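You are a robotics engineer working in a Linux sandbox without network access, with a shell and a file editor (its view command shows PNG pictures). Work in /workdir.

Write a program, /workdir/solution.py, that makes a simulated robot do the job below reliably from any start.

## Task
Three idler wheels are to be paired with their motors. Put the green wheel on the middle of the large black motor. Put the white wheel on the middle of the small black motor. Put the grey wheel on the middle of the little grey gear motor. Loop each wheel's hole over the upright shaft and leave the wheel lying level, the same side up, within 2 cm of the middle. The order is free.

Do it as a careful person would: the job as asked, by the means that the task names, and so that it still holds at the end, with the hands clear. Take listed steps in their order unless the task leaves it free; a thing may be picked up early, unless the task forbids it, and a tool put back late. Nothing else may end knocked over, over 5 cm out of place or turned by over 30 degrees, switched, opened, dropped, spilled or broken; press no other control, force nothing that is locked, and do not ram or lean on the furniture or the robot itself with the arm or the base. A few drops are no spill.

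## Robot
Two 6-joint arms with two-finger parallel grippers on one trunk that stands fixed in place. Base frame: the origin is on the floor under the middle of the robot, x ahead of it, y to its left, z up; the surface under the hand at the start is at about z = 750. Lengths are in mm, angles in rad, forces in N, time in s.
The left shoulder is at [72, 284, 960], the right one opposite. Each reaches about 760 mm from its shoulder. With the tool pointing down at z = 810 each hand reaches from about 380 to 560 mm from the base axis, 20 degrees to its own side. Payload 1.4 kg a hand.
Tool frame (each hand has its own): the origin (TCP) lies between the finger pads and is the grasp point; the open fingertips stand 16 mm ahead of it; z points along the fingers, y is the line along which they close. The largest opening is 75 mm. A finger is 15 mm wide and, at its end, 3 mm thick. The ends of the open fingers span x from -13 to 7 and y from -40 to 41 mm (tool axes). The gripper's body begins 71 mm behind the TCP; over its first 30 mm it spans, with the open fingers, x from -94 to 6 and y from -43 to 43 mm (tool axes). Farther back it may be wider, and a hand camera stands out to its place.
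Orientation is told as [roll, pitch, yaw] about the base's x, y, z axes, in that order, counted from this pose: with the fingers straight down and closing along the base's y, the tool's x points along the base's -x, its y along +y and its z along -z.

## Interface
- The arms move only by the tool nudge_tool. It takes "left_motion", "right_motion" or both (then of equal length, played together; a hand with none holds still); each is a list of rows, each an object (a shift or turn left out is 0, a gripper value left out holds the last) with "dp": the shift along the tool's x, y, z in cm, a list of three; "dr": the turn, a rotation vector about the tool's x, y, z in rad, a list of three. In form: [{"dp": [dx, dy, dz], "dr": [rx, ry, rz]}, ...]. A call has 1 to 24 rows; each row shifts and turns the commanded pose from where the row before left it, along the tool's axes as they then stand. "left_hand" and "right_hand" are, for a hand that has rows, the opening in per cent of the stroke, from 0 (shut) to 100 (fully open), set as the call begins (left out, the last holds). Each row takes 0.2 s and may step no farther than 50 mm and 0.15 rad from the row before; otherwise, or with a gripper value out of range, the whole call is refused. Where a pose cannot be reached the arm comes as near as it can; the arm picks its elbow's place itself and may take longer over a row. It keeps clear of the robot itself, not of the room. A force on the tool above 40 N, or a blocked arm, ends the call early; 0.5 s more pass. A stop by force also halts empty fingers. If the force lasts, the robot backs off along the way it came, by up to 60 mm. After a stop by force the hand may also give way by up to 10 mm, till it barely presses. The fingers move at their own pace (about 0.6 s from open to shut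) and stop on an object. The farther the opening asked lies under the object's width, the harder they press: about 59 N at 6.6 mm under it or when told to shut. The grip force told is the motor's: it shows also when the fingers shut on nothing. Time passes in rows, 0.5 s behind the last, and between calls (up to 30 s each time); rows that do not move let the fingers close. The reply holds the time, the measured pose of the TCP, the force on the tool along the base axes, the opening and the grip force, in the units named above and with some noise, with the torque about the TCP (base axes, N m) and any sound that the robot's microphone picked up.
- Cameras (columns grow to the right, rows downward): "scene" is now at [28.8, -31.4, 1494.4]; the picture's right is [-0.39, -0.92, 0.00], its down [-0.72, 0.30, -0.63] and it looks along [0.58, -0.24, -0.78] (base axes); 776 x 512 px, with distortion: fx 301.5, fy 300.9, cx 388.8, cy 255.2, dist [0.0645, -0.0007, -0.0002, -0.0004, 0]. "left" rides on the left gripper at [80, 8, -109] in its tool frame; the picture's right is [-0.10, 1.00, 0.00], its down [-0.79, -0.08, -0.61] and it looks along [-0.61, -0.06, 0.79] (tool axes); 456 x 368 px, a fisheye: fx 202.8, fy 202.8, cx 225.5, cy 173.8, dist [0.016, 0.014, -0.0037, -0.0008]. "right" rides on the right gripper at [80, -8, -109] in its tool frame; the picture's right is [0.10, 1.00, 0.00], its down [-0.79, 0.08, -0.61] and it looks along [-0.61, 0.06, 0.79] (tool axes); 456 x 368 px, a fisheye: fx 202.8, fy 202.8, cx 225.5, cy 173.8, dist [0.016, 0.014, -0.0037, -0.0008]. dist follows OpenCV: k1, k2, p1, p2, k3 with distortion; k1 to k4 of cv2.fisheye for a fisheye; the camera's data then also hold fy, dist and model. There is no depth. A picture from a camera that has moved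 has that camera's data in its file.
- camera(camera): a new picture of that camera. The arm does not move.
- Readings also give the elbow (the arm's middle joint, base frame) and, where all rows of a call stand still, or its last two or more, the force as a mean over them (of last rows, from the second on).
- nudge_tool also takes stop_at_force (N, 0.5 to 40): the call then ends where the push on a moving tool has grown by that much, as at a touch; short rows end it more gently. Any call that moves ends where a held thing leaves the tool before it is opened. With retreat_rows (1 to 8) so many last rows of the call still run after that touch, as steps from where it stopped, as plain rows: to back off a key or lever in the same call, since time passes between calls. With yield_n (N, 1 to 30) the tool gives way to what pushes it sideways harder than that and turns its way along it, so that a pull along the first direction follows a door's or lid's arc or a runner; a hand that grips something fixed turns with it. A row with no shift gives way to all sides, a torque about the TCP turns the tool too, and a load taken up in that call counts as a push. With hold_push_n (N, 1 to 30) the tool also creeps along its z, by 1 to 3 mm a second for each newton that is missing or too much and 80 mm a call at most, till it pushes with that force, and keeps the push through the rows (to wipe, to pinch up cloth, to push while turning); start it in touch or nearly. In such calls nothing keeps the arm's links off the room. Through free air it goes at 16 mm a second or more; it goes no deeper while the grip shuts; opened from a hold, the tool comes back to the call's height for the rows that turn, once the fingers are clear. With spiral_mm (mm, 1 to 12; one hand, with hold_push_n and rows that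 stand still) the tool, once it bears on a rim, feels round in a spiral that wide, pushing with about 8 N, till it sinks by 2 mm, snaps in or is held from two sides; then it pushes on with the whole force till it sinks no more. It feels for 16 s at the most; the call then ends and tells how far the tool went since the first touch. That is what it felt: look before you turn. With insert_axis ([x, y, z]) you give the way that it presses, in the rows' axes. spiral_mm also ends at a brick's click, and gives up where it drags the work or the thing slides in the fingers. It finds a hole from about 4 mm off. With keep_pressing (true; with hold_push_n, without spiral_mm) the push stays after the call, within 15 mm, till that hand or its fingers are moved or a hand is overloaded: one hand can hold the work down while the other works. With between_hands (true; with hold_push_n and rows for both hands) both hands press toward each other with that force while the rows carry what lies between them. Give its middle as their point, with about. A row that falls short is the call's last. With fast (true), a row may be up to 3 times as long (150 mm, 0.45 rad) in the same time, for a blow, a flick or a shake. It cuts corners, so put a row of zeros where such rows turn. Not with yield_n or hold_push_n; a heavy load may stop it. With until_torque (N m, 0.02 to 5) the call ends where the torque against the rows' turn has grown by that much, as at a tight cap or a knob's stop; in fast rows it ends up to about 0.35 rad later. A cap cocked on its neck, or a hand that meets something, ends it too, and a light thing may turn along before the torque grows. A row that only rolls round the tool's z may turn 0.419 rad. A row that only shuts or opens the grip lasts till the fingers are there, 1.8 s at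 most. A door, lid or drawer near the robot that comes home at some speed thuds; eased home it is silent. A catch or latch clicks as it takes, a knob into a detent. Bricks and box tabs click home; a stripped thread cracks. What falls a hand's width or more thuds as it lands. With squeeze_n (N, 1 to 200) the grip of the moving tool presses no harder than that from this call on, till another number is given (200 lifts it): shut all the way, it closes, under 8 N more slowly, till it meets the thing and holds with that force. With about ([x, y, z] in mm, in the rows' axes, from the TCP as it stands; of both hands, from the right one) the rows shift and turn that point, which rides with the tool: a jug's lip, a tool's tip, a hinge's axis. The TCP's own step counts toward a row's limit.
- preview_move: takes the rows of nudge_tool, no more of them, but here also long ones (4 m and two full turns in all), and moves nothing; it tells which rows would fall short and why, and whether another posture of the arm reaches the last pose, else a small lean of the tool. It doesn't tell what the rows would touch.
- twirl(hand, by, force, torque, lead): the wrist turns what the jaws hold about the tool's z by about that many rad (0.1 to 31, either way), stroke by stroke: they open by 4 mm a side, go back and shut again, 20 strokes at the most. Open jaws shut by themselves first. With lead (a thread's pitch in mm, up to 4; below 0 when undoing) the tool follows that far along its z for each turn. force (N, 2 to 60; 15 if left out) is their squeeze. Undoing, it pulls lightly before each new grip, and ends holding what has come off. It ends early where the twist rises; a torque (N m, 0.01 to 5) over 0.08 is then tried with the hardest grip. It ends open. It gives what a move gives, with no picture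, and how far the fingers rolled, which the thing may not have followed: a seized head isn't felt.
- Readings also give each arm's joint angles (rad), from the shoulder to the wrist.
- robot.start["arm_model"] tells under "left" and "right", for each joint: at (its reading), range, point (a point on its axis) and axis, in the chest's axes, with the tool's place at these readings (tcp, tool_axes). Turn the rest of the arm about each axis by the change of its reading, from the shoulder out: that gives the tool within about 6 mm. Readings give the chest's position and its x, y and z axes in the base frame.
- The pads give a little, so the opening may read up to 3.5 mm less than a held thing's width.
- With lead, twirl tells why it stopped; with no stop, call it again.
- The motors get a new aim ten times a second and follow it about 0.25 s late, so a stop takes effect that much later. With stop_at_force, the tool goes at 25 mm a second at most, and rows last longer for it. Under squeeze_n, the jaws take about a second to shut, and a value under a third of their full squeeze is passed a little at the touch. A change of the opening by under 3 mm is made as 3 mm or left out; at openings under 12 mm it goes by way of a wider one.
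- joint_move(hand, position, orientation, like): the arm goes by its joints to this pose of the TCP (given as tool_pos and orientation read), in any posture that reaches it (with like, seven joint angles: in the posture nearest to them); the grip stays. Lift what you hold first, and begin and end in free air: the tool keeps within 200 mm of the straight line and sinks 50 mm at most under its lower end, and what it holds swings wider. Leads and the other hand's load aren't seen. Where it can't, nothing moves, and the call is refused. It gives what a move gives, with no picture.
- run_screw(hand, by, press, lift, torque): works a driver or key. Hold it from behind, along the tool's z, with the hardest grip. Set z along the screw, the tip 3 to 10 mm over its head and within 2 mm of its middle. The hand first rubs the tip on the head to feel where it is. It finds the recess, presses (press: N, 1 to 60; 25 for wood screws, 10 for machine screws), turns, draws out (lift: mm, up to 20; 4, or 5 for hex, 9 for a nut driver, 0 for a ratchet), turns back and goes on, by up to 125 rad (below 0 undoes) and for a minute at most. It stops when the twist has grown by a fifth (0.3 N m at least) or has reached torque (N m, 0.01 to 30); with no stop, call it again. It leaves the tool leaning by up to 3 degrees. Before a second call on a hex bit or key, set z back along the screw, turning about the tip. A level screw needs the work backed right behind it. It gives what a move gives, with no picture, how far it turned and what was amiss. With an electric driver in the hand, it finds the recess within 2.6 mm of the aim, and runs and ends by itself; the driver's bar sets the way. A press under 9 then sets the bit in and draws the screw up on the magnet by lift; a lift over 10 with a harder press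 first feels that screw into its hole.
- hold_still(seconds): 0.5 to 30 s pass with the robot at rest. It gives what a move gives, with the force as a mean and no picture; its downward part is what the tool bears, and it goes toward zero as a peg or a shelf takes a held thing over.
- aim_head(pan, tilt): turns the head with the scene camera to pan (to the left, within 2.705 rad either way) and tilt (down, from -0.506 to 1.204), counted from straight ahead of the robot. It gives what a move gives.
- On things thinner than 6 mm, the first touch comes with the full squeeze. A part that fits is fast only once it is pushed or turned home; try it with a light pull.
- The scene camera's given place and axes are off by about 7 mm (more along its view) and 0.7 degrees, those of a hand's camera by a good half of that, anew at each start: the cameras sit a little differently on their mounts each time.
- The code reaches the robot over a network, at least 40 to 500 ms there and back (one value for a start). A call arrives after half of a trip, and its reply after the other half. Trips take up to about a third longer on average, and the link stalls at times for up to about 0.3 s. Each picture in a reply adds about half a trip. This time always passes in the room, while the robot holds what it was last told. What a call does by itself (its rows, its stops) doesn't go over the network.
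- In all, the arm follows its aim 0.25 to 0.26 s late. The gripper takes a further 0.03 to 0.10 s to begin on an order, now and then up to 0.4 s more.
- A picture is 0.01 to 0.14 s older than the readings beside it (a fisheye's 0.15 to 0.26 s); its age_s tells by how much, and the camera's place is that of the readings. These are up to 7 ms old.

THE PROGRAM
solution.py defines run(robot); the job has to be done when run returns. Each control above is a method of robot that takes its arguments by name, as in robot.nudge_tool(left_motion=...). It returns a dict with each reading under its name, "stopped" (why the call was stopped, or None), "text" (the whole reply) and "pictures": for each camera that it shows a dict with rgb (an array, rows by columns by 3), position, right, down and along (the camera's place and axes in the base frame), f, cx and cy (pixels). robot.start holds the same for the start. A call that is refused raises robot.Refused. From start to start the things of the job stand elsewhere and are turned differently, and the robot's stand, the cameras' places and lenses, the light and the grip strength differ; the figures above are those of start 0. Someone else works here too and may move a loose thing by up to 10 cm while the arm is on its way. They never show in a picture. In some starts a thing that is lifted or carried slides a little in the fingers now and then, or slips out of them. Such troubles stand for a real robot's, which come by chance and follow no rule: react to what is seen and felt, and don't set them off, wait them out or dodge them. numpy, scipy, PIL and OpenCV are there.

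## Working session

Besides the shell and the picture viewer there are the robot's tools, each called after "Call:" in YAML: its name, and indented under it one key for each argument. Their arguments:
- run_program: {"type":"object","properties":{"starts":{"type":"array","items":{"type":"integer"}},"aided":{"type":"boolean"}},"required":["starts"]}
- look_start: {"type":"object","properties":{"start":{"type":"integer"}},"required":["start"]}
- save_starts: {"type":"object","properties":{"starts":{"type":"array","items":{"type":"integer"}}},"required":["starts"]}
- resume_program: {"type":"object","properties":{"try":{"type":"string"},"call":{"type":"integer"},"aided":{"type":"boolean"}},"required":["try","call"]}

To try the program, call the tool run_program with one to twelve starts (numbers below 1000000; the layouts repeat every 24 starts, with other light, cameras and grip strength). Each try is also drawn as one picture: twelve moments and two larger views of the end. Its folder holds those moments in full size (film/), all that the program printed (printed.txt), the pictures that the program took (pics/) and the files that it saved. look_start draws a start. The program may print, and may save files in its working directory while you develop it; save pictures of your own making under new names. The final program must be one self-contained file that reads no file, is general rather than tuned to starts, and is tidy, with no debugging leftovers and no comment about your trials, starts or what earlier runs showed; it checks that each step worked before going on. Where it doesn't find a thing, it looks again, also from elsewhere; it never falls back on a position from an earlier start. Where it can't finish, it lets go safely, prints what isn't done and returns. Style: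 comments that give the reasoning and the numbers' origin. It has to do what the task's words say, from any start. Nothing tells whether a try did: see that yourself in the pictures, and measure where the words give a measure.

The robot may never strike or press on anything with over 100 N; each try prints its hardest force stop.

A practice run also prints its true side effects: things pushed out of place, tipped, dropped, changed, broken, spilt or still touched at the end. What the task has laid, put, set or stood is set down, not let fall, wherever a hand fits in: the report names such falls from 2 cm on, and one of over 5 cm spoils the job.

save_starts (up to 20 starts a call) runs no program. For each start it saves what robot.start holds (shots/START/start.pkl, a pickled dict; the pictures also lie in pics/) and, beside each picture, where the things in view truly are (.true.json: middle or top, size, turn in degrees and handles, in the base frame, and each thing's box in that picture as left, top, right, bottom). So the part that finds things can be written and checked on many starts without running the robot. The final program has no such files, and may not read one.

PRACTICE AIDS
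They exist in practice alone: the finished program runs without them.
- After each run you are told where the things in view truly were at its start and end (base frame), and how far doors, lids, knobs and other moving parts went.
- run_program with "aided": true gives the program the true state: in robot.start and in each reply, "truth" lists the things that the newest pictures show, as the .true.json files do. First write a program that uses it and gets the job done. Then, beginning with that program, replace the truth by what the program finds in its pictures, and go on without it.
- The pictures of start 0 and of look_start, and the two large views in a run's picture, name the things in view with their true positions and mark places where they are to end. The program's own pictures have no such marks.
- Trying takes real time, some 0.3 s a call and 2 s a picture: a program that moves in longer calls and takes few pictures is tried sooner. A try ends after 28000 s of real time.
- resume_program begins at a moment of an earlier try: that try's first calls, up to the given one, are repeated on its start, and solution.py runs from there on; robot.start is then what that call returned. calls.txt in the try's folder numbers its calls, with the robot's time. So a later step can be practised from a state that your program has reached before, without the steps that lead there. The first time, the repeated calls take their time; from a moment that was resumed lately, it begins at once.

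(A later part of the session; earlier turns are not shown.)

```bash
cd /workdir && cat src/a_see.py
```

```text
"""Put three idler wheels on the shafts of their motors.

The head camera maps the bench while both arms are parked. For each pair a
plan picks the arm and the lean of the tool that reach both parts and keep
clear of the rest. The arms truly lie centimetres from where they are read, so
all close work is steered by the hand camera: outline models of the wheel and
the motor are fitted in one picture, and only their offset is acted on. After
any setback the hands are freed and the bench is mapped anew.

Lengths are in mm and angles in rad.
"""
import functools

import cv2
import numpy as np
from scipy.ndimage import minimum_filter1d
from scipy.spatial.transform import Rotation

BENCH = 750.0  # height of the bench, as the task gives it
UP = np.array([0.0, 0.0, 1.0])


class Setback(Exception):
    """A step did not work out; the bench has to be looked at anew."""


class OutOfSight(Setback):
    """A part that was being followed from picture to picture is gone."""

    def __init__(self, part):
        super().__init__(f"the {part.name} is not where it just was")
        self.part = part


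# ------------------------------------------------------------------ geometry

def turn(vector):
    """The rotation matrix of a rotation vector."""
    return Rotation.from_rotvec(vector).as_matrix()


def turn_vector(matrix):
    return Rotation.from_matrix(matrix).as_rotvec()


def turn_onto(a, b):
    """The least rotation that takes unit vector a to unit vector b."""
    axis = np.cross(a, b)
    sine = np.linalg.norm(axis)
    return turn(axis * np.arctan2(sine, a @ b) / max(sine, 1e-9))


def angle_between(a, b):
    return np.arccos(np.clip(a @ b, -1, 1))


def length(vectors):
    return np.linalg.norm(vectors, axis=-1)


def apart(a, b):
    """The distance of two places as seen from above."""
    return length(a[..., :2] - b[..., :2])


def at_height(xy, z):
    return np.concatenate([xy[..., :2], np.full(xy.shape[:-1] + (1,), z)], -1)


class Pose:
    """A frame with axes R (columns) and origin t; @ chains poses and points."""

    def __init__(self, R, t=(0, 0, 0)):
        self.R, self.t = np.array(R, float), np.array(t, float)

    def __matmul__(self, other):
        if isinstance(other, Pose):
            return Pose(self.R @ other.R, self @ other.t)
        return np.asarray(other, float) @ self.R.T + self.t

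    def inverse(self):
        return Pose(self.R.T, -self.t @ self.R)

    def shifted(self, shift):
        return Pose(self.R, self.t + shift)

    @property
    def up(self):
        return self.R[:, 2]


# --------------------------------------------------------------------- parts

def circle(radius, x=0.0):
    angles = np.radians(range(0, 360, 5))
    return np.c_[x + radius * np.cos(angles), radius * np.sin(angles)]


def box(x0, x1, half_width):
    return np.array([[x0, -half_width], [x1, -half_width], [x1, half_width], [x0, half_width]])


def octagon(a, chamfer):
    b = a - chamfer
    return np.array([[a, -b], [a, b], [b, a], [-b, a], [-a, b], [-a, -b], [-b, -a], [b, -a]])


class Prism:
    """An upright convex prism; `shows` names the edges that a picture has."""

    def __init__(self, corners, bottom, top, shows, solid=True):
        self.corners, self.bottom, self.top = corners, bottom, top
        self.shows, self.solid, self.round = shows, solid, len(corners) > 8
        sides = np.roll(corners, -1, 0) - corners
        self.girth = np.r_[0, np.cumsum(length(sides))]
        self.along = sides / length(sides)[:, None]
        self.outward = np.c_[self.along[:, 1], -self.along[:, 0]]
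        self.normals = np.r_[at_height(self.outward, 0), [UP, -UP]]
        self.offsets = np.r_[(self.outward * corners).sum(1), top, -bottom]

    def edges(self, eye, step):
        """Rows of point and direction along the edges that face the eye."""
        front = ((eye[:2] - self.corners) * self.outward).sum(1) > 0
        way = np.arange(step / 2, self.girth[-1], step)
        side = np.searchsorted(self.girth, way) - 1
        rim = self.corners[side] + self.along[side] * (way - self.girth[side])[:, None]
        along = at_height(self.along[side], 0)
        rows = [np.zeros((0, 6))]
        if "top" in self.shows:
            rows.append(np.c_[at_height(rim, self.top), along][front[side] | (eye[2] > self.top)])
        if "bottom" in self.shows:
            rows.append(np.c_[at_height(rim, self.bottom), along][front[side]])
        if "sides" in self.shows:
            before = np.roll(front, 1)
            for corner in self.corners[front != before if self.round else front | before]:
                heights = np.arange(self.bottom + step / 2, self.top, step)
                rows.append(np.reshape([[*corner, z, *UP] for z in heights], (-1, 6)))
        return np.vstack(rows)

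    def hides(self, points, eye):
        """Whether the line from each point to the eye passes through."""
        outside = points @ self.normals.T - self.offsets + 0.05
        rate = (eye - points) @ self.normals.T
        cross = -outside / np.where(np.abs(rate) < 1e-9, 1e-9, rate)
        return np.where(rate < 0, cross, 0).max(1) < np.where(rate >= 0, cross, 1).min(1)


class Part:
    """A wheel or motor, with its origin under the middle of its body.

    The sizes are those of the prisms that best fit close pictures of it.
    `face` is a ring on the top face (inner and outer radius, height), `colour`
    that ring's colour against the bench (see Picture.colours) and `spread` how
    that varies with the light. `yaws` are the turns that a search begins with.
    """

    def __init__(self, name, prisms, radius, face, colour, spread, yaws,
                 seat=0.0, shaft=None, plug=None):
        self.name, self.prisms, self.radius, self.face = name, prisms, radius, face
        self.colour, self.spread, self.yaws = np.array(colour), np.array(spread), yaws
        self.height = max(prism.top for prism in prisms)
        self.seat = seat  # height of the face that the wheel comes to lie on
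        self.plug = plug  # a point on a blue plug that tells which way round it stands
        if shaft:
            self.shaft_x, shaft_radius = shaft
            self.play = BORE - shaft_radius

    def outline(self, eye, step):
        """Points and directions of all the edges that the eye sees."""
        rows = []
        for prism in self.prisms:
            edges = prism.edges(eye, step)
            for other in self.prisms:
                if other.solid and other is not prism:
                    edges = edges[~other.hides(edges[:, :3], eye)]
            rows.append(edges)
        return np.hsplit(np.vstack(rows), 2)


BORE = 7.0  # radius of a wheel's hole at its underside; above it is widened
ALL_EDGES = "top bottom sides"


def idler_wheel(name, colour, spread):
    prisms = [Prism(circle(27.94), 0, 11.96, ALL_EDGES),
              Prism(circle(11.19), 11, 11.96, "top", solid=False)]
    return Part(name, prisms, 28, (14, 25, 12), colour, spread, [0.0])


def stepper_motor(name, half, chamfers, levels, boss, shaft):
    """Two end caps with a core between them, then a boss and the shaft."""
    cap, core = (octagon(half, chamfer) for chamfer in chamfers)
    core_bottom, core_top, top, seat, tip = levels
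    prisms = [Prism(cap, 0, core_bottom, "bottom"),
              Prism(core, core_bottom, core_top, "bottom sides"),
              Prism(cap, core_top, top, "top bottom"),
              Prism(circle(boss), top, seat, "top"),
              Prism(circle(shaft), seat, tip, "top sides")]
    return Part(name, prisms, length(cap[0]), (boss + 2, half - 1, top),
                (0.45, -0.03, -0.7), (0.25, 0.14, 0.45), np.radians(range(0, 90, 10)),
                seat, (0.0, shaft))


def gear_motor(name):
    """A can with two ears and a plug; a thick hub stands off its middle."""
    shaft_x, hub = 3.96, 5.93
    prisms = [Prism(circle(15.77), 0.33, 22.08, "bottom sides"),
              Prism(circle(15.53), 22.08, 23.08, "top"),
              Prism(circle(hub, shaft_x), 30, 37.15, "sides"),
              Prism(circle(5.42, shaft_x), 37.15, 38.15, "top"),
              Prism(box(-3.36, 3.36, 22.07), 21.97, 22.77, "top"),
              Prism(box(14.04, 19.98, 7.22), 3.05, 18.56, ALL_EDGES)]
    return Part(name, prisms, 22, (6, 14, 23), (0.42, 0.0, -0.3), (0.2, 0.12, 0.35),
                np.radians(range(0, 360, 15)), 23.08, (shaft_x, hub), (18.0, 0.0, 12.0))


MOTOR_OF = {
    idler_wheel("green wheel", (0.14, 0.77, -0.02), (0.3, 0.25, 0.35)):
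        stepper_motor("large motor", half=28.26, chamfers=(8.22, 7.62),
                      levels=(6.49, 43.56, 48.61, 49.92, 66.45), boss=13.28, shaft=3.77),
    idler_wheel("white wheel", (0.54, -0.04, 0.28), (0.2, 0.12, 0.2)):
        stepper_motor("small motor", half=20.9, chamfers=(6.16, 5.62),
                      levels=(6.67, 32.95, 37.81, 39.16, 59.27), boss=9.73, shaft=2.48),
    idler_wheel("grey wheel", (0.39, 0.0, -0.22), (0.17, 0.12, 0.2)):
        gear_motor("gear motor"),
}
PARTS = [*MOTOR_OF, *MOTOR_OF.values()]


# ------------------------------------------------------------------ pictures

class Sighting:
    """A part's pose as fitted in a picture; quality is the share of its
    outline that lies on an edge there."""

    def __init__(self, pose, quality):
        self.pose, self.quality = pose, quality


class Grid:
    """Square cells of the bench round a centre."""

    CELL = 2.0  # about one pixel of the head camera

    def __init__(self, centre, reach_x, reach_y):
        x = centre[0] + np.arange(-reach_x, reach_x + 1, self.CELL)
        y = centre[1] + np.arange(-reach_y, reach_y + 1, self.CELL)
        self.xy = np.stack(np.meshgrid(x, y, indexing="ij"), -1)

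    def read(self, values, places):
        """The values of the cells under some places."""
        cells = np.round((places[..., :2] - self.xy[0, 0]) / self.CELL).astype(int)
        cells = cells.clip(0, np.array(values.shape) - 1)
        return values[cells[..., 0], cells[..., 1]]

    def ring(self, inner, outer):
        """A filter that takes the mean over a ring."""
        steps = np.arange(-(outer // self.CELL), outer // self.CELL + 1) * self.CELL
        radius = np.hypot(*np.meshgrid(steps, steps))
        inside = ((radius >= inner) & (radius <= outer)).astype(np.float32)
        return inside / inside.sum()


class Picture:
    """A camera picture with its lens, and the ways to find parts in it."""

    def __init__(self, data):
        axes = np.array([data["right"], data["down"], data["along"]], float).T
        self.camera = Pose(Rotation.from_matrix(axes).as_matrix(), data["position"])
        self.focal = np.array([data["f"], data["fy"]])
        self.centre = np.array([data["cx"], data["cy"]])
        self.distortion, self.fisheye = data["dist"], data["model"] == "fisheye"
        # How far the bench's height and slope may be from what the camera's
        # given place says: the head is off by 7 mm and 0.7 degrees, a hand
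        # by a centimetre or two and up to 6 degrees.
        self.height_doubt, self.tilt_doubt = (20.0, 0.07) if self.fisheye else (3.0, 0.015)
        rgb = np.asarray(data["rgb"], np.float32)
        self.hidden = np.zeros(rgb.shape[:2], np.uint8)
        # Blur mixes light, so only in linear light is an edge where it seems.
        self.light = cv2.GaussianBlur((rgb / 255) ** 2.2, (0, 0), 0.5)
        # In logarithms the lamp's colour and strength are mere offsets: blue
        # against red, green against both, and brightness. What is added
        # beforehand keeps the grain of the dark parts down.
        red, green, blue = cv2.split(np.log(rgb + 6))
        self.colours = np.dstack([blue - red, green - (red + blue) / 2, green])
        smooth = cv2.GaussianBlur(np.log(rgb + 25), (0, 0), 1.0)
        dx, dy = cv2.Sobel(smooth, -1, 1, 0) / 8, cv2.Sobel(smooth, -1, 0, 1) / 8
        self.slopes = np.dstack([(dx * dx).sum(2), 2 * (dx * dy).sum(2), (dy * dy).sum(2)])

    def project(self, points):
        """Pixels of points in the base frame, by OpenCV's lens models."""
        x, y, z = np.moveaxis((points - self.camera.t) @ self.camera.R, -1, 0)
        if self.fisheye:
            radius = np.hypot(x, y) + 1e-9
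            angle = np.arctan2(radius, z)
            gain = angle / radius * np.polyval([*self.distortion[::-1], 1], angle ** 2)
            u, v = x * gain, y * gain
        else:
            k1, k2, p1, p2, k3 = self.distortion
            x, y = x / np.maximum(z, 1), y / np.maximum(z, 1)
            r2 = np.minimum(x * x + y * y, 9)  # far outside, the polynomial would fold back
            gain = np.polyval([k3, k2, k1, 1], r2)
            u = x * gain + 2 * p1 * x * y + p2 * (r2 + 2 * x * x)
            v = y * gain + 2 * p2 * x * y + p1 * (r2 + 2 * y * y)
        return np.stack([u, v], -1) * self.focal + self.centre

    def pixel_rates(self, points):
        """How each point's pixel changes with its x, y and z."""
        pixels, step = self.project(points), 0.01
        changes = [self.project(points + step * axis) - pixels for axis in np.eye(3)]
        return np.stack(changes, -1) / step

    def shows(self, pixels):
        rows, columns = self.hidden.shape
        u, v = np.moveaxis(np.round(pixels).astype(int), -1, 0)
        inside = (u > 3) & (u < columns - 4) & (v > 3) & (v < rows - 4)
        return inside & (self.hidden[v.clip(0, rows - 1), u.clip(0, columns - 1)] == 0)

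    def hide(self, part, pose):
        """Leave out of later searches what a part covers, and its blurred rim."""
        corners = np.vstack([at_height(prism.corners, z)
                             for prism in part.prisms for z in (prism.bottom, prism.top)])
        hull = cv2.convexHull(np.round(self.project(pose @ corners)).astype(np.int32))
        cv2.fillConvexPoly(self.hidden, hull, 1)
        cv2.polylines(self.hidden, [hull], True, 1, 5)

    def dark_tip(self, root, tip):
        """The pixel at the end of a dark finger that should run from root to
        tip, or None where the background is too dark to tell."""
        root, tip = self.project(root), self.project(tip)
        corner = np.round((root + tip) / 2).astype(int) - 40
        window = self.light[corner[1]:corner[1] + 81, corner[0]:corner[0] + 81, 0]
        dark, bright = np.percentile(window, [12, 70])  # the finger fills about a quarter
        labels = cv2.connectedComponents(np.uint8(window < 0.8 * dark + 0.2 * bright))[1]
        label = labels[tuple(np.round(root - corner).astype(int)[::-1])]
        pixels = np.argwhere(labels == label)[:, ::-1] + corner
        pixels = pixels[length(pixels - tip) < 24]
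        if label == 0 or bright < 4 * dark or len(pixels) == 0:
            return None
        forward = (tip - root) / length(tip - root)
        behind = (pixels @ forward).max() - pixels @ forward
        if (behind < 4).sum() > 26:  # the end is about 4 pixels wide; more is something else
            return None
        return pixels[behind < 1.5].mean(0) + 2 * forward  # blur rounds the end off

    # -- fitting a part's outline

    def outline(self, part, pose, spacing):
        """Visible outline points, `spacing` pixels apart, with their pixels,
        normals and weights."""
        pixel_size = length(pose.t - self.camera.t) / self.focal[0]
        points, directions = part.outline(pose.inverse() @ self.camera.t, spacing * pixel_size)
        points = pose @ points
        pixels = self.project(points)
        along = (self.project(points + 0.1 * directions @ pose.R.T) - pixels) / 0.1
        normals = np.c_[along[:, 1], -along[:, 0]] / length(along)[:, None]
        weights = np.minimum(length(along) * pixel_size, 1)  # foreshortened edges count less
        seen = self.shows(pixels)
        return points[seen], pixels[seen], normals[seen], weights[seen]

    def slide(self, part, pose, reach):
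        """Shift the outline by up to `reach` pixels onto the best edges;
        returns how well these run along it, and the shifted pose."""
        points, pixels, normals, weights = self.outline(part, pose, 2.0)
        if len(points) < 10:
            return -1.0, pose
        shifts = np.mgrid[-reach:reach + 1, -reach:reach + 1].reshape(2, -1).T
        u, v = np.moveaxis(np.round(pixels).astype(int) + shifts[:, None], -1, 0)
        rows, columns = self.hidden.shape
        slopes = self.slopes[v.clip(0, rows - 1), u.clip(0, columns - 1)]
        across = (slopes * np.c_[normals[:, 0] ** 2, normals.prod(1), normals[:, 1] ** 2]).sum(-1)
        total = slopes[..., 0] + slopes[..., 2]
        grain = 0.04  # slopes of the wood and of the sensor's noise stay under this
        scores = (2 * across - total) / (total + grain ** 2) @ weights / weights.sum()
        shift = np.linalg.pinv(self.pixel_rates(points.mean(0))) @ shifts[scores.argmax()]
        return scores.max(), pose.shifted(shift)

    def nearest_edges(self, pixels, normals, reach):
        """Offset and contrast of the best edge along each normal."""
        steps = np.arange(-reach - 1, reach + 1.01, 0.5)
        lines = pixels[:, None] + steps[:, None] * normals[:, None]
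        sideways = 0.7 * np.c_[-normals[:, 1], normals[:, 0]][:, None]
        profiles = sum(cv2.remap(self.light, np.float32(line), None, cv2.INTER_CUBIC,
                                 borderMode=cv2.BORDER_REPLICATE)
                       for line in (lines - sideways, lines + sideways)) / 2
        slope = length(profiles[:, 2:] - profiles[:, :-2])
        before, here, after = slope[:, :-2], slope[:, 1:-1], slope[:, 2:]
        contrast = here / (length(profiles[:, 2:-2]) + 0.02) * ((here > before) & (here >= after))
        # A parabola through three slopes puts the edge between the steps.
        peak = steps[2:-2] + 0.25 * (before - after) / np.minimum(before - 2 * here + after, -1e-9)
        nearness = np.exp(-0.5 * (steps[2:-2] / (0.6 * reach)) ** 2)
        best = np.arange(len(pixels)), (contrast * nearness).argmax(1)
        return np.where(contrast[best] > 0, peak[best], 0), contrast[best]

    def fit(self, part, guess, height_doubt=None, tilt_doubt=None, yaw_doubt=0.3):
        """Fit the pose to the edges by robust least squares; the doubts tell
        how far it may well be from the guess."""
        height_doubt, tilt_doubt = height_doubt or self.height_doubt, tilt_doubt or self.tilt_doubt
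        prior = np.array([100, 100, height_doubt, tilt_doubt, tilt_doubt, yaw_doubt]) ** -2.0
        pose = guess
        for reach in (3, 3, 2, 2, 1.5, 1.5):
            points, pixels, normals, weights = self.outline(part, pose, 1.3)
            if len(points) < 15:
                return Sighting(pose, 0.0)
            offsets, contrast = self.nearest_edges(pixels, normals, reach)
            rates = np.einsum("ni,nij->nj", normals, self.pixel_rates(points))
            rates = np.c_[rates, np.cross(points - pose.t, rates) @ pose.R]
            back = np.r_[guess.t - pose.t, turn_vector(pose.R.T @ guess.R)]
            trust, misses = weights * contrast ** 2 / (contrast ** 2 + 0.12 ** 2), offsets
            for _ in range(4):
                weighted = rates.T * trust / (1 + (4 * misses / reach) ** 2)
                step = np.linalg.solve(weighted @ rates + np.diag(prior),
                                       weighted @ offsets + prior * back)
                misses = offsets - rates @ step
            pose = Pose(pose.R @ turn(step[3:]), pose.t + step[:3])
        on_edge = (np.abs(misses) < 0.7) & (contrast > 0.08)
        return Sighting(pose, weights[on_edge].sum() / weights.sum())

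    def follow(self, part, guess, reach, **doubts):
        """Find again a part that is within `reach` pixels of the guess."""
        return self.fit(part, self.slide(part, guess, reach)[1], **doubts)

    # -- searching the bench

    def from_above(self, grid, height):
        """The grid's colours at a height, against the bench round each cell,
        with which cells are seen and which show bare bench."""
        pixels = np.float32(self.project(at_height(grid.xy, BENCH + height)))
        colours, seen = cv2.remap(self.colours, pixels, None, cv2.INTER_LINEAR), self.shows(pixels)
        # The bench is the reddest of the wide surfaces, and fills much of the grid.
        samples = colours[seen] if seen.any() else colours[0]
        colours -= np.median(samples[samples[:, 0] <= np.median(samples[:, 0])], 0)
        # Grey things are bluer than the wood by 0.4; shadows are less dark than black parts.
        bare = (seen & (cv2.blur(colours[..., 0], (2, 2)) < 0.22)
                & (np.abs(colours[..., 1]) < 0.25) & (colours[..., 2] > -0.8))
        window = (61, 61)  # twice a wheel's width
        weight = cv2.blur(np.float32(bare), window)[..., None] + 1e-3
        return colours - cv2.blur(colours * bare[..., None], window) / weight, seen, bare

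    def likely_places(self, part, grid, lift):
        """The best cells where the part's top face shows with bench all round
        it, as (score, place)."""
        inner, outer, height = part.face
        colours, seen, bare_above = self.from_above(grid, height + lift)
        bare_below = self.from_above(grid, 0)[2]
        match = seen * np.exp(-0.5 * (((colours - part.colour) / part.spread) ** 2).sum(-1))

        def share(values, ring):
            """The mean over what is seen of a ring round each cell, if that is most of it."""
            total, count = (cv2.filter2D(np.float32(v), -1, ring) for v in (values, seen))
            return total / np.maximum(count, 0.7)

        # Beyond the part the bench shows at the face's height, before it at the foot's.
        bare = seen & (bare_above | bare_below)
        score = (share(match, grid.ring(inner, outer))
                 * share(bare, grid.ring(part.radius + 4, part.radius + 7)))
        peaks = (score == cv2.dilate(score, np.ones((11, 11)))) & (score > 0.1)
        return sorted(zip(score[peaks], grid.xy[peaks]), key=lambda peak: -peak[0])[:4]

    def right_way_round(self, part, sighting):
        """Seen along its hub's offset, the gear motor has nearly the same
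        outline when turned half round; its plug tells the two apart."""
        def merit(seen):
            plug, can = (cv2.getRectSubPix(self.colours[..., 0], (3, 3), pixel.tolist()).mean()
                         for pixel in self.project(seen.pose @ [part.plug, part.seat * UP]))
            return seen.quality + 0.4 * np.clip(plug - can - 0.2, 0, 0.6)

        turned = sighting.pose @ Pose(turn(np.pi * UP))
        return max(sighting, self.follow(part, turned, 2), key=merit)

    def find(self, part, grid, lift=0.0):
        """All sightings of a part on the grid, `lift` above the bench, as
        (score, pose) with the best first."""
        depths, reach = ((0.9, 1.0, 1.1), 6) if self.fisheye else ((1.0,), 2)
        found = []
        for score, place in self.likely_places(part, grid, lift):
            sight = at_height(place, BENCH + lift + part.face[2]) - self.camera.t
            guesses = [Pose(turn(yaw * UP), self.camera.t + depth * sight - part.face[2] * UP)
                       for yaw in part.yaws for depth in depths]
            slid = sorted((self.slide(part, g, reach) for g in guesses), key=lambda s: -s[0])
            best = max((self.fit(part, pose) for _, pose in slid[:3]), key=lambda s: s.quality)
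            if part.plug:
                best = self.right_way_round(part, best)
            found.append((score * best.quality ** 2, best.pose))
        return sorted(found, key=lambda find: -find[0])
```

```bash
cd /workdir && cat src/b_arm.py src/c_plan.py
```

```text
# ---------------------------------------------------------------------- arms

TOOL_DOWN = np.diag([-1.0, 1.0, -1.0])  # the tool's axes at orientation zero
FINGER_CORNER = np.array([7.0, 0.0, 16.0])  # lowest point of a leaning hand
# The tallest shaft is 66 mm; the rest is for the arm's sag, lag and misreading.
CARRY_HEIGHT = 110.0
SWING_RADIUS = 320.0  # an arm swings drawn in, short of the tall things on the bench
MOST_ROWS = 24  # in one call


def heading_frame(place, heading, up=UP):
    """A frame on the bench with x along the heading; `up` is the bench's
    normal as the arm's readings have it."""
    return Pose(turn_onto(UP, up) @ turn(heading * UP), place)


def nose_up(angle):
    """The turn in a heading frame that raises its x axis."""
    return Pose(turn([0, -angle, 0]))


def grip_pose(pitch):
    """The tool in the heading frame of a wheel that it grips by the rim.

    The fingers lean forward by `pitch`, with their corners 1.5 mm over the
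    bench. The middle of the 15 mm wide pads is then up to 7.5 mm ahead of
    the corners, and right over them when they lean by 0.8.
    """
    axes = nose_up(pitch).R @ TOOL_DOWN
    return Pose(axes, [-7.5 * (1 - pitch / 0.8), 0, 1.5] - axes @ FINGER_CORNER)


class Arm:
    """One arm with its gripper and camera."""

    def __init__(self, robot, side):
        self.robot, self.side, self.readings = robot, side, robot.start
        self.mount = self.tool.inverse() @ robot.start["pictures"][side]["position"]
        self.mount_errors = []
        model = robot.start["arm_model"][side]
        chest = Pose(np.array(robot.start["chest axes"]).T, robot.start["chest position"])
        self.movable = np.ptp(model["range"], axis=1) > 0.1  # one listed joint is fixed
        self.home, self.ranges, points, axes = (
            np.array(model[key])[self.movable] for key in ("at", "range", "point", "axis"))
        self.points, self.axes = chest @ points, axes @ chest.R.T / length(axes)[:, None]
        self.home_tool = chest @ Pose(np.array(model["tool_axes"]).T, model["tcp"])
        self.shoulder = self.points[0, :2]  # the first joint turns about the vertical

    @property
    def tool(self):
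        axes = Rotation.from_euler("xyz", self.readings[self.side + "_orientation"]).as_matrix()
        return Pose(axes @ TOOL_DOWN, self.readings[self.side + "_tool_pos"])

    @property
    def joints(self):
        return np.array(self.readings[self.side + "_joint angles"])[self.movable]

    @property
    def gap(self):
        return self.readings[self.side + "_finger_gap"]

    @property
    def is_open(self):
        return self.gap > 70  # of 75

    @property
    def holds_wheel(self):
        return 49 < self.gap < 59  # 56 mm wide, less the pads' give

    # -- kinematics

    def chain(self, joints):
        """The tool's axes and place, and the joints' points and axes, for
        many postures at once."""
        R, t = np.tile(np.eye(3), (len(joints), 1, 1)), np.zeros((len(joints), 3))
        points, axes = [], []
        for point, axis, change in zip(self.points, self.axes, (joints - self.home).T):
            points.append(R @ point + t)
            axes.append(R @ axis)
            step = turn(change[:, None] * axis)
            t, R = t + np.einsum("nij,nj->ni", R, point - step @ point), R @ step
        tool = self.home_tool
        return R @ tool.R, R @ tool.t + t, np.stack(points, 1), np.stack(axes, 1)

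    def postures(self, poses):
        """For each pose the joints' points, and by how much the arm could still
        stretch: -1 where it does not get there with 0.08 to spare in every joint."""
        goal_R, goal_t = np.array([p.R for p in poses]), np.array([p.t for p in poses])
        joints = np.tile(self.home, (len(poses), 1))
        lever = 200.0  # weighs turns against shifts
        damping = 50 * np.eye(len(self.home))  # keeps the steps finite at a straight elbow
        for _ in range(30):
            R, t, points, axes = self.chain(joints)
            miss = np.c_[goal_t - t, lever * turn_vector(goal_R @ R.transpose(0, 2, 1))]
            rates = np.concatenate([np.cross(axes, t[:, None] - points), lever * axes], -1)
            step = np.linalg.solve(rates @ rates.transpose(0, 2, 1) + damping,
                                   rates @ miss[..., None])[..., 0]
            step /= np.maximum(np.abs(step).max(1, keepdims=True) / 0.3, 1)
            joints = np.clip(joints + step, self.ranges[:, 0] + 0.08, self.ranges[:, 1] - 0.08)
        upper_arm, forearm = (np.cross(points[:, i + 1] - points[:, i], axes[:, 1]) for i in (1, 2))
        spare = length(upper_arm) + length(forearm) - length(upper_arm + forearm)
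        return points, np.where(length(miss) < 1, spare, -1.0)

    def bearing(self, place):
        x, y = place[:2] - self.shoulder
        return np.arctan2(y, x)

    def round_shoulder(self, pose):
        """Bearing, radius and height of a pose, and its axes without the bearing."""
        bearing = self.bearing(pose.t)
        cylinder = np.array([bearing, apart(pose.t, self.shoulder), pose.t[2]])
        return cylinder, turn(-bearing * UP) @ pose.R

    def from_shoulder(self, cylinder, axes):
        bearing, radius, height = cylinder
        return Pose(turn(bearing * UP), [*self.shoulder, 0]) @ Pose(axes, [radius, 0, height])

    def drawn_in(self, pose):
        (bearing, radius, height), axes = self.round_shoulder(pose)
        return self.from_shoulder((bearing, min(radius, SWING_RADIUS), height), axes)

    def arc(self, start, goal, step, twist_step=0.12):
        """Poses from start to goal on an arc round the shoulder."""
        first, first_axes = self.round_shoulder(start)
        last, last_axes = self.round_shoulder(goal)
        change, twist = last - first, turn_vector(first_axes.T @ last_axes)
        way = length(change * [max(first[1], last[1]), 1, 1])
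        count = int(max(way / step, (length(twist) + abs(change[0])) / twist_step)) + 1
        return [self.from_shoulder(first + change * share, first_axes @ turn(twist * share))
                for share in np.linspace(0, 1, count + 1)[1:]]

    # -- moves

    def rows(self, poses):
        """Rows through poses, counted from where the tool is read to be.

        The command leads the soft arm by its sag and friction, and rows
        counted from the reading keep that lead.
        """
        steps = [before.inverse() @ after for before, after in zip([self.tool] + poses, poses)]
        return [{"dp": (s.t / 10).tolist(), "dr": turn_vector(s.R).tolist()} for s in steps]

    def can_go(self, poses):
        """Ask the robot, which also knows where the arm would meet its own trunk."""
        path = self.arc(self.tool, self.drawn_in(poses[0]), 150, 0.5) + poses
        reply = self.robot.preview_move(**{self.side + "_motion": self.rows(path)})
        return "fall short" not in reply["text"]

    def send(self, rows, **options):
        for first in range(0, len(rows), MOST_ROWS):
            motion = {self.side + "_motion": rows[first:first + MOST_ROWS]}
            self.readings = self.robot.nudge_tool(**motion, **options)
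            if self.readings["stopped"]:
                raise Setback(f"the {self.side} arm was stopped ({self.readings['stopped']})")

    def move(self, goal, step=35.0):
        """Go to a pose; the last row rests, since a picture is 0.26 s old."""
        self.send(self.rows(self.arc(self.tool, goal, step)) + [{}])

    def set_fingers(self, opening, **options):
        """Six rows cover the second that the jaws take, and their delay."""
        self.send([{}] * 6, **{self.side + "_hand": opening}, **options)

    def rise(self, height):
        """Straight up; friction swallows up to 2 cm, so the rest is made up."""
        for _ in range(3):
            missing = height - self.tool.t[2]
            if missing > 4:
                self.move(self.tool.shifted(missing * UP), 15.0)

    def swing_up(self, height):
        """Lift by the shoulder alone. When all joints turn back, friction frees
        them one by one, and what the tool presses on is dragged sideways."""
        _, _, points, axes = self.chain(self.joints[None])
        point, axis = points[0, 1], axes[0, 1]
        angle = height / np.cross(axis, self.tool.t - point)[2]
        turns = [turn(share * angle * axis) for share in np.linspace(0.2, 1, 5)]
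        self.send(self.rows([Pose(R, point - R @ point) @ self.tool for R in turns]) + [{}])

    def withdraw(self):
        """Up and back by the way that the plan has found clear."""
        self.rise(BENCH + 75)
        (bearing, radius, height), axes = self.round_shoulder(self.tool)
        height = max(height, BENCH + CARRY_HEIGHT + 20)
        if radius > SWING_RADIUS + 10:
            back = min((radius - SWING_RADIUS) / 5, 40)  # a stretched arm cannot rise straight
            self.move(self.from_shoulder((bearing, radius - back, height), axes))
            self.rise(height - 5)
            self.move(self.drawn_in(self.tool))
        self.rise(height - 5)

    def travel(self, goal):
        """Draw in, swing round and reach out again."""
        self.withdraw()
        self.move(self.drawn_in(goal).shifted(10 * UP))
        self.rise(goal.t[2])
        self.move(goal)

    def park(self):
        """Out to its own side, clear of the head's view and the other arm."""
        goal = self.from_shoulder((0.9 * np.sign(self.shoulder[1]), 220, BENCH + 230), TOOL_DOWN)
        if length(goal.t - self.tool.t) > 40:
            self.withdraw()
            self.rise(BENCH + 180)
            self.move(goal)

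    # -- the hand's camera

    def look(self):
        """A hand picture, with the camera's place put right by the fingertips.

        The camera sits about 4 mm off its given place, as much as a grip may
        be off. Each picture of the open fingers measures that.
        """
        for _ in range(3):
            picture = Picture(self.robot.camera(camera=self.side)["pictures"][self.side])
            if length(picture.camera.t - self.tool @ self.mount) < 2.5:
                break
            # The arm has crept on since its last reading, so the picture may lag.
            self.readings = self.robot.hold_still(seconds=0.5)
        if self.is_open:
            self.measure_mount(picture)
        if self.mount_errors:
            picture.camera = picture.camera.shifted(self.tool.R @ np.median(self.mount_errors, 0))
        return picture

    def measure_mount(self, picture):
        """Note the shift of the camera that brings both fingertips to where they show."""
        rates, misses = [], []
        for side in (1, -1):
            tip = self.tool @ (FINGER_CORNER + [0, side * (self.gap / 2 + 0.7), 0])
            seen = picture.dark_tip(self.tool @ [0, side * (self.gap / 2 + 5), -20], tip)
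            if seen is None:
                return
            rates.append(picture.pixel_rates(tip) @ self.tool.R)
            misses.append(picture.project(tip) - seen)
        error, residue = np.linalg.lstsq(np.vstack(rates), np.concatenate(misses), rcond=None)[:2]
        if length(error) < 18 and residue.sum() < 6:  # else one tip was mistaken
            self.mount_errors.append(error)


# ------------------------------------------------------------------ planning

HAND_CAMERA = np.array([80.0, 0.0, -112.0])
# Balls that cover the open hand, as tool x, y, z and radius: fingertips,
# fingers, body, wrist, the camera's bracket and the camera.
HAND = np.array([[-4, 40, 10, 11], [-4, -40, 10, 11], [-6, 44, -20, 13], [-6, -44, -20, 13],
                 [-14, 42, -52, 20], [-14, -42, -52, 20], [-14, 0, -85, 22],
                 [-50, 25, -90, 28], [-50, -25, -90, 28], [-44, 0, -170, 50],
                 [45, 0, -122, 20], [*HAND_CAMERA, 20]])
FOREARM_RADIUS = 45.0
# The robot keeps a hand camera 195 ahead of the base's axis and 105 from the
# shoulder's; 20 more leave room for corrections.
TRUNK_FRONT, SHOULDER_ROOM = 215.0, 125.0
# Leaning forward lengthens the reach; beyond 0.8 the camera would meet the bench.
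PITCHES = np.linspace(0, 0.8, 11)
SIDE_TURNS = np.linspace(-1.75, 1.75, 15)  # of the hand against its arm
# Over a motor the camera has room to spare, and a hole passes a shaft aslant.
TILTS = (0.0, 0.08, 0.16, 0.26)
# An arm that could stretch by less than this is nearly straight and moves in
# jerks; under a fifth of it, it wanders by more than any hole forgives.
EASY_REACH = 35.0


def penalty(shortfall, scale):
    """Costs are squared shortfalls; 1 is a slight drawback, 10 a real risk."""
    return (np.maximum(shortfall, 0) / scale) ** 2


class Stance:
    """How an arm stands at a part: the fingers' heading, their pitch against
    the wheel, and the wheel's own tilt."""

    def __init__(self, arm, part, place, heading, pitch, tilt=0.0):
        self.arm, self.place, self.cost = arm, place, 0.0
        self.heading, self.pitch, self.tilt = heading, pitch, tilt
        self.frame = heading_frame(at_height(place, BENCH), heading)
        self.grip = nose_up(tilt) @ grip_pose(pitch)
        self.low = self.frame @ self.grip.shifted(part.seat * UP)
        self.above = self.frame @ self.grip.shifted((part.height + 25) * UP)
        self.camera = self.low @ HAND_CAMERA
        # From a little way back the place lies well inside the hand's picture.
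        back = min(70 * (pitch + tilt), max(self.camera[0] - TRUNK_FRONT, 0))
        self.look = self.frame @ self.grip.shifted([-back, 0, CARRY_HEIGHT])

    def in_reach(self):
        return self.arm.can_go([self.look, self.above, self.low])


class Bench:
    """What is known of the bench: the parts' places and what else stands there."""

    def __init__(self):
        self.reach = Grid((500, 0), 340, 700)  # all that the arms can get at
        self.grid = Grid((680, 0), 520, 900)  # with what the head sees behind them
        self.places, self.finished, self.failed = {}, set(), []
        self.eye = self.to_edge = self.to_clutter = self.to_tall = self.short_of_tall = None

    def note(self, part, pose):
        self.places[part] = at_height(pose.t, BENCH)

    def failures_at(self, place):
        return [stance for stance in self.failed if apart(stance.place, place) < 30]

    def map_obstacles(self, picture):
        """Distances to whatever is not bench in a head picture with the parts hidden."""
        def distance_to(mask):
            return cv2.distanceTransform(np.uint8(mask == 0), cv2.DIST_L2, 5) * Grid.CELL

        _, seen, bare = picture.from_above(self.grid, 0)
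        # Before the bench begins, the floor and the robot itself show.
        begun = np.maximum.accumulate(cv2.erode(np.uint8(bare), np.ones((7, 7))), 0) > 0
        taken = np.uint8(seen & ~bare & begun)
        self.to_edge = distance_to(~begun)
        self.to_clutter = distance_to(cv2.morphologyEx(taken, cv2.MORPH_OPEN, np.ones((3, 3))))
        # One picture gives no heights: what is wider than 45 mm counts as
        # tall, with all that hangs on to it.
        taken = cv2.morphologyEx(taken, cv2.MORPH_CLOSE, np.ones((3, 3)))
        disc = cv2.getStructuringElement(cv2.MORPH_ELLIPSE, (23, 23))
        bulk = cv2.morphologyEx(taken, cv2.MORPH_OPEN, disc)
        labels = cv2.connectedComponents(taken)[1]
        tall = np.isin(labels, labels[bulk > 0])
        bulk = tall & (cv2.dilate(bulk, disc) > 0)  # with the corners that the disc has cut off
        self.to_tall = distance_to(tall) - distance_to(~tall)
        # A tall thing begins at its nearest foot, and may overhang that by a
        # hand's length to either side: 25 sectors of 0.01 rad.
        self.eye = picture.camera.t
        rays = self.grid.xy - self.eye[:2]
        sectors = np.round((np.arctan2(rays[..., 1], rays[..., 0]) + np.pi) / 0.01).astype(int)
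        feet = np.full(sectors.max() + 1, 2000.0)
        np.minimum.at(feet, sectors[bulk], length(rays[bulk]))
        self.short_of_tall = minimum_filter1d(feet, 51)[sectors] - length(rays)

    def crowding(self, balls, radii, ignored):
        """The cost of how near rows of balls come to the things on the bench.

        The arm may be 20 mm from where it is read; the tall things, which are
        known only roughly, get 35.
        """
        cost = 0.0
        for part, place in self.places.items():
            if part not in ignored:
                beside = apart(balls, place) - part.radius
                above = balls[..., 2] - place[2] - part.height
                gap = np.where((beside > 0) & (above > 0),
                               np.hypot(beside, above), np.maximum(beside, above))
                cost = cost + penalty(20 - (gap - radii).min(1), 7)
        # A ball is free if it stays short of the tall things, if the head sees
        # bare bench behind it, or if it is over bare bench and too low for an overhang.
        stretch = (BENCH - self.eye[2]) / (balls[..., 2] - self.eye[2])
        behind = self.eye + (balls - self.eye) * stretch[..., None]
        overhang = np.maximum(balls[..., 2] - BENCH - 50, 0)
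        gap = np.max([self.grid.read(self.short_of_tall, balls),
                      self.grid.read(self.to_tall, behind) / stretch,
                      self.grid.read(self.to_tall, balls) - overhang], 0)
        return cost + penalty(35 - (gap - radii).min(1), 15)

    def risks(self, arm, poses, ignored):
        """For each pose of an arm, its cost by what is near, and the reach to spare."""
        joints, spare = arm.postures(poses)
        hand = np.array([pose @ HAND[:, :3] for pose in poses])
        forearm = np.stack([joints[:, 3], 0.7 * joints[:, 3] + 0.3 * joints[:, 2]], 1)
        radii = np.r_[HAND[:, 3], FOREARM_RADIUS, FOREARM_RADIUS]
        camera = hand[:, -1]
        cost = (self.crowding(np.concatenate([hand, forearm], 1), radii, ignored)
                + penalty(45 - (camera[:, 2] - BENCH), 10)
                + penalty(TRUNK_FRONT - camera[:, 0], 12)
                + penalty(SHOULDER_ROOM - apart(camera, arm.shoulder), 12))
        return cost, spare

    def stances(self, arm, part, place, pitches, ignored):
        """The ways to grip a wheel at a place, or to bring one to a motor
        there, cheapest first."""
        is_motor = part not in MOTOR_OF
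        tight = is_motor and part.play < 2  # a thick hub asks for a smooth arm and a level wheel
        bearing, failures = arm.bearing(place), self.failures_at(place)
        options = [Stance(arm, part, place, bearing + side_turn, pitch, tilt)
                   for side_turn in SIDE_TURNS for pitch in pitches
                   for tilt in (TILTS if is_motor else [0.0])]
        way_in = zip(*[(arm.drawn_in(s.look), s.look, s.above, s.low) for s in options])
        costs, spares = zip(*(self.risks(arm, poses, ignored) for poses in way_in))
        cost, spare = np.max(costs, 0), np.min(spares, 0)
        cost += penalty(EASY_REACH - spare, 14) + tight * penalty(90 - spare, 40)
        # The camera's line of sight has to be free, too.
        camera = np.array([[s.camera] for s in options])
        sight = camera + (at_height(place, BENCH + 5) - camera) * [[0.4], [0.6]]
        cost += 0.5 * self.crowding(sight, 5.0, ignored)
        if not is_motor:
            # The fingertips have to get down to the bench; a big thing would stop them.
            fingertips = np.array([s.low @ HAND[:2, :3] for s in options])
            cost += penalty(14 - self.grid.read(self.to_clutter, fingertips).min(1), 7)
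            cost += penalty(24 - self.grid.read(self.to_tall, fingertips).min(1), 4)
        for stance, risk in zip(options, cost):
            # Leaning by 0.6, the camera sees the motor under the wheel.
            lean = (stance.pitch + stance.tilt - 0.6) / (0.35 if is_motor else 1.0)
            side_turn = (stance.heading - bearing) / 0.7
            tilt = stance.tilt / (0.08 if tight else 0.13)
            tried = sum(s.arm is arm and abs(s.heading - stance.heading) < 0.3 for s in failures)
            stance.cost = risk + lean ** 2 + side_turn ** 2 + tilt ** 2 + 4 * tried
        usable = [stance for stance, room in zip(options, spare) if room > EASY_REACH / 5]
        return sorted(usable, key=lambda stance: stance.cost)

    def plans(self, arms, wheel):
        """Ways to get a wheel on, as (cost, wheel, stance to pick, stance to put).

        Where no one grip suits both places, the wheel is first laid down where
        either arm gets at it well; such a plan has no stance to put.
        """
        def stances_at(part):
            return [stance for arm in arms for stance
                    in self.stances(arm, part, self.places[part], PITCHES, {wheel, part})]

        picks, puts = stances_at(wheel), stances_at(MOTOR_OF[wheel])
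        plans = [(pick.cost + put.cost, wheel, pick, put) for pick in picks for put in puts
                 if put.arm is pick.arm and put.pitch == pick.pitch]
        if puts:
            detour = 8 + min(put.cost for put in puts)
            plans += [(pick.cost + detour, wheel, pick, None) for pick in picks]
        return plans

    def free_spot(self, arm, wheel, pitch):
        """A stance for laying a wheel on bare bench, if possible before the robot's middle."""
        spots = self.reach.xy[::15, ::15].reshape(-1, 2)
        room = np.min([self.grid.read(self.to_clutter, spots), self.grid.read(self.to_edge, spots)]
                      + [apart(spots, place) - part.radius
                         for part, place in self.places.items() if part is not wheel], 0)
        free = spots[room > 60]  # the open fingers, and the arm's misreading
        for spot in sorted(free, key=lambda spot: length(spot - [420, 0]))[:40]:
            for stance in self.stances(arm, wheel, spot, [pitch], {wheel})[:1]:
                if stance.cost < 4 and stance.in_reach:
                    return stance
        return None
```

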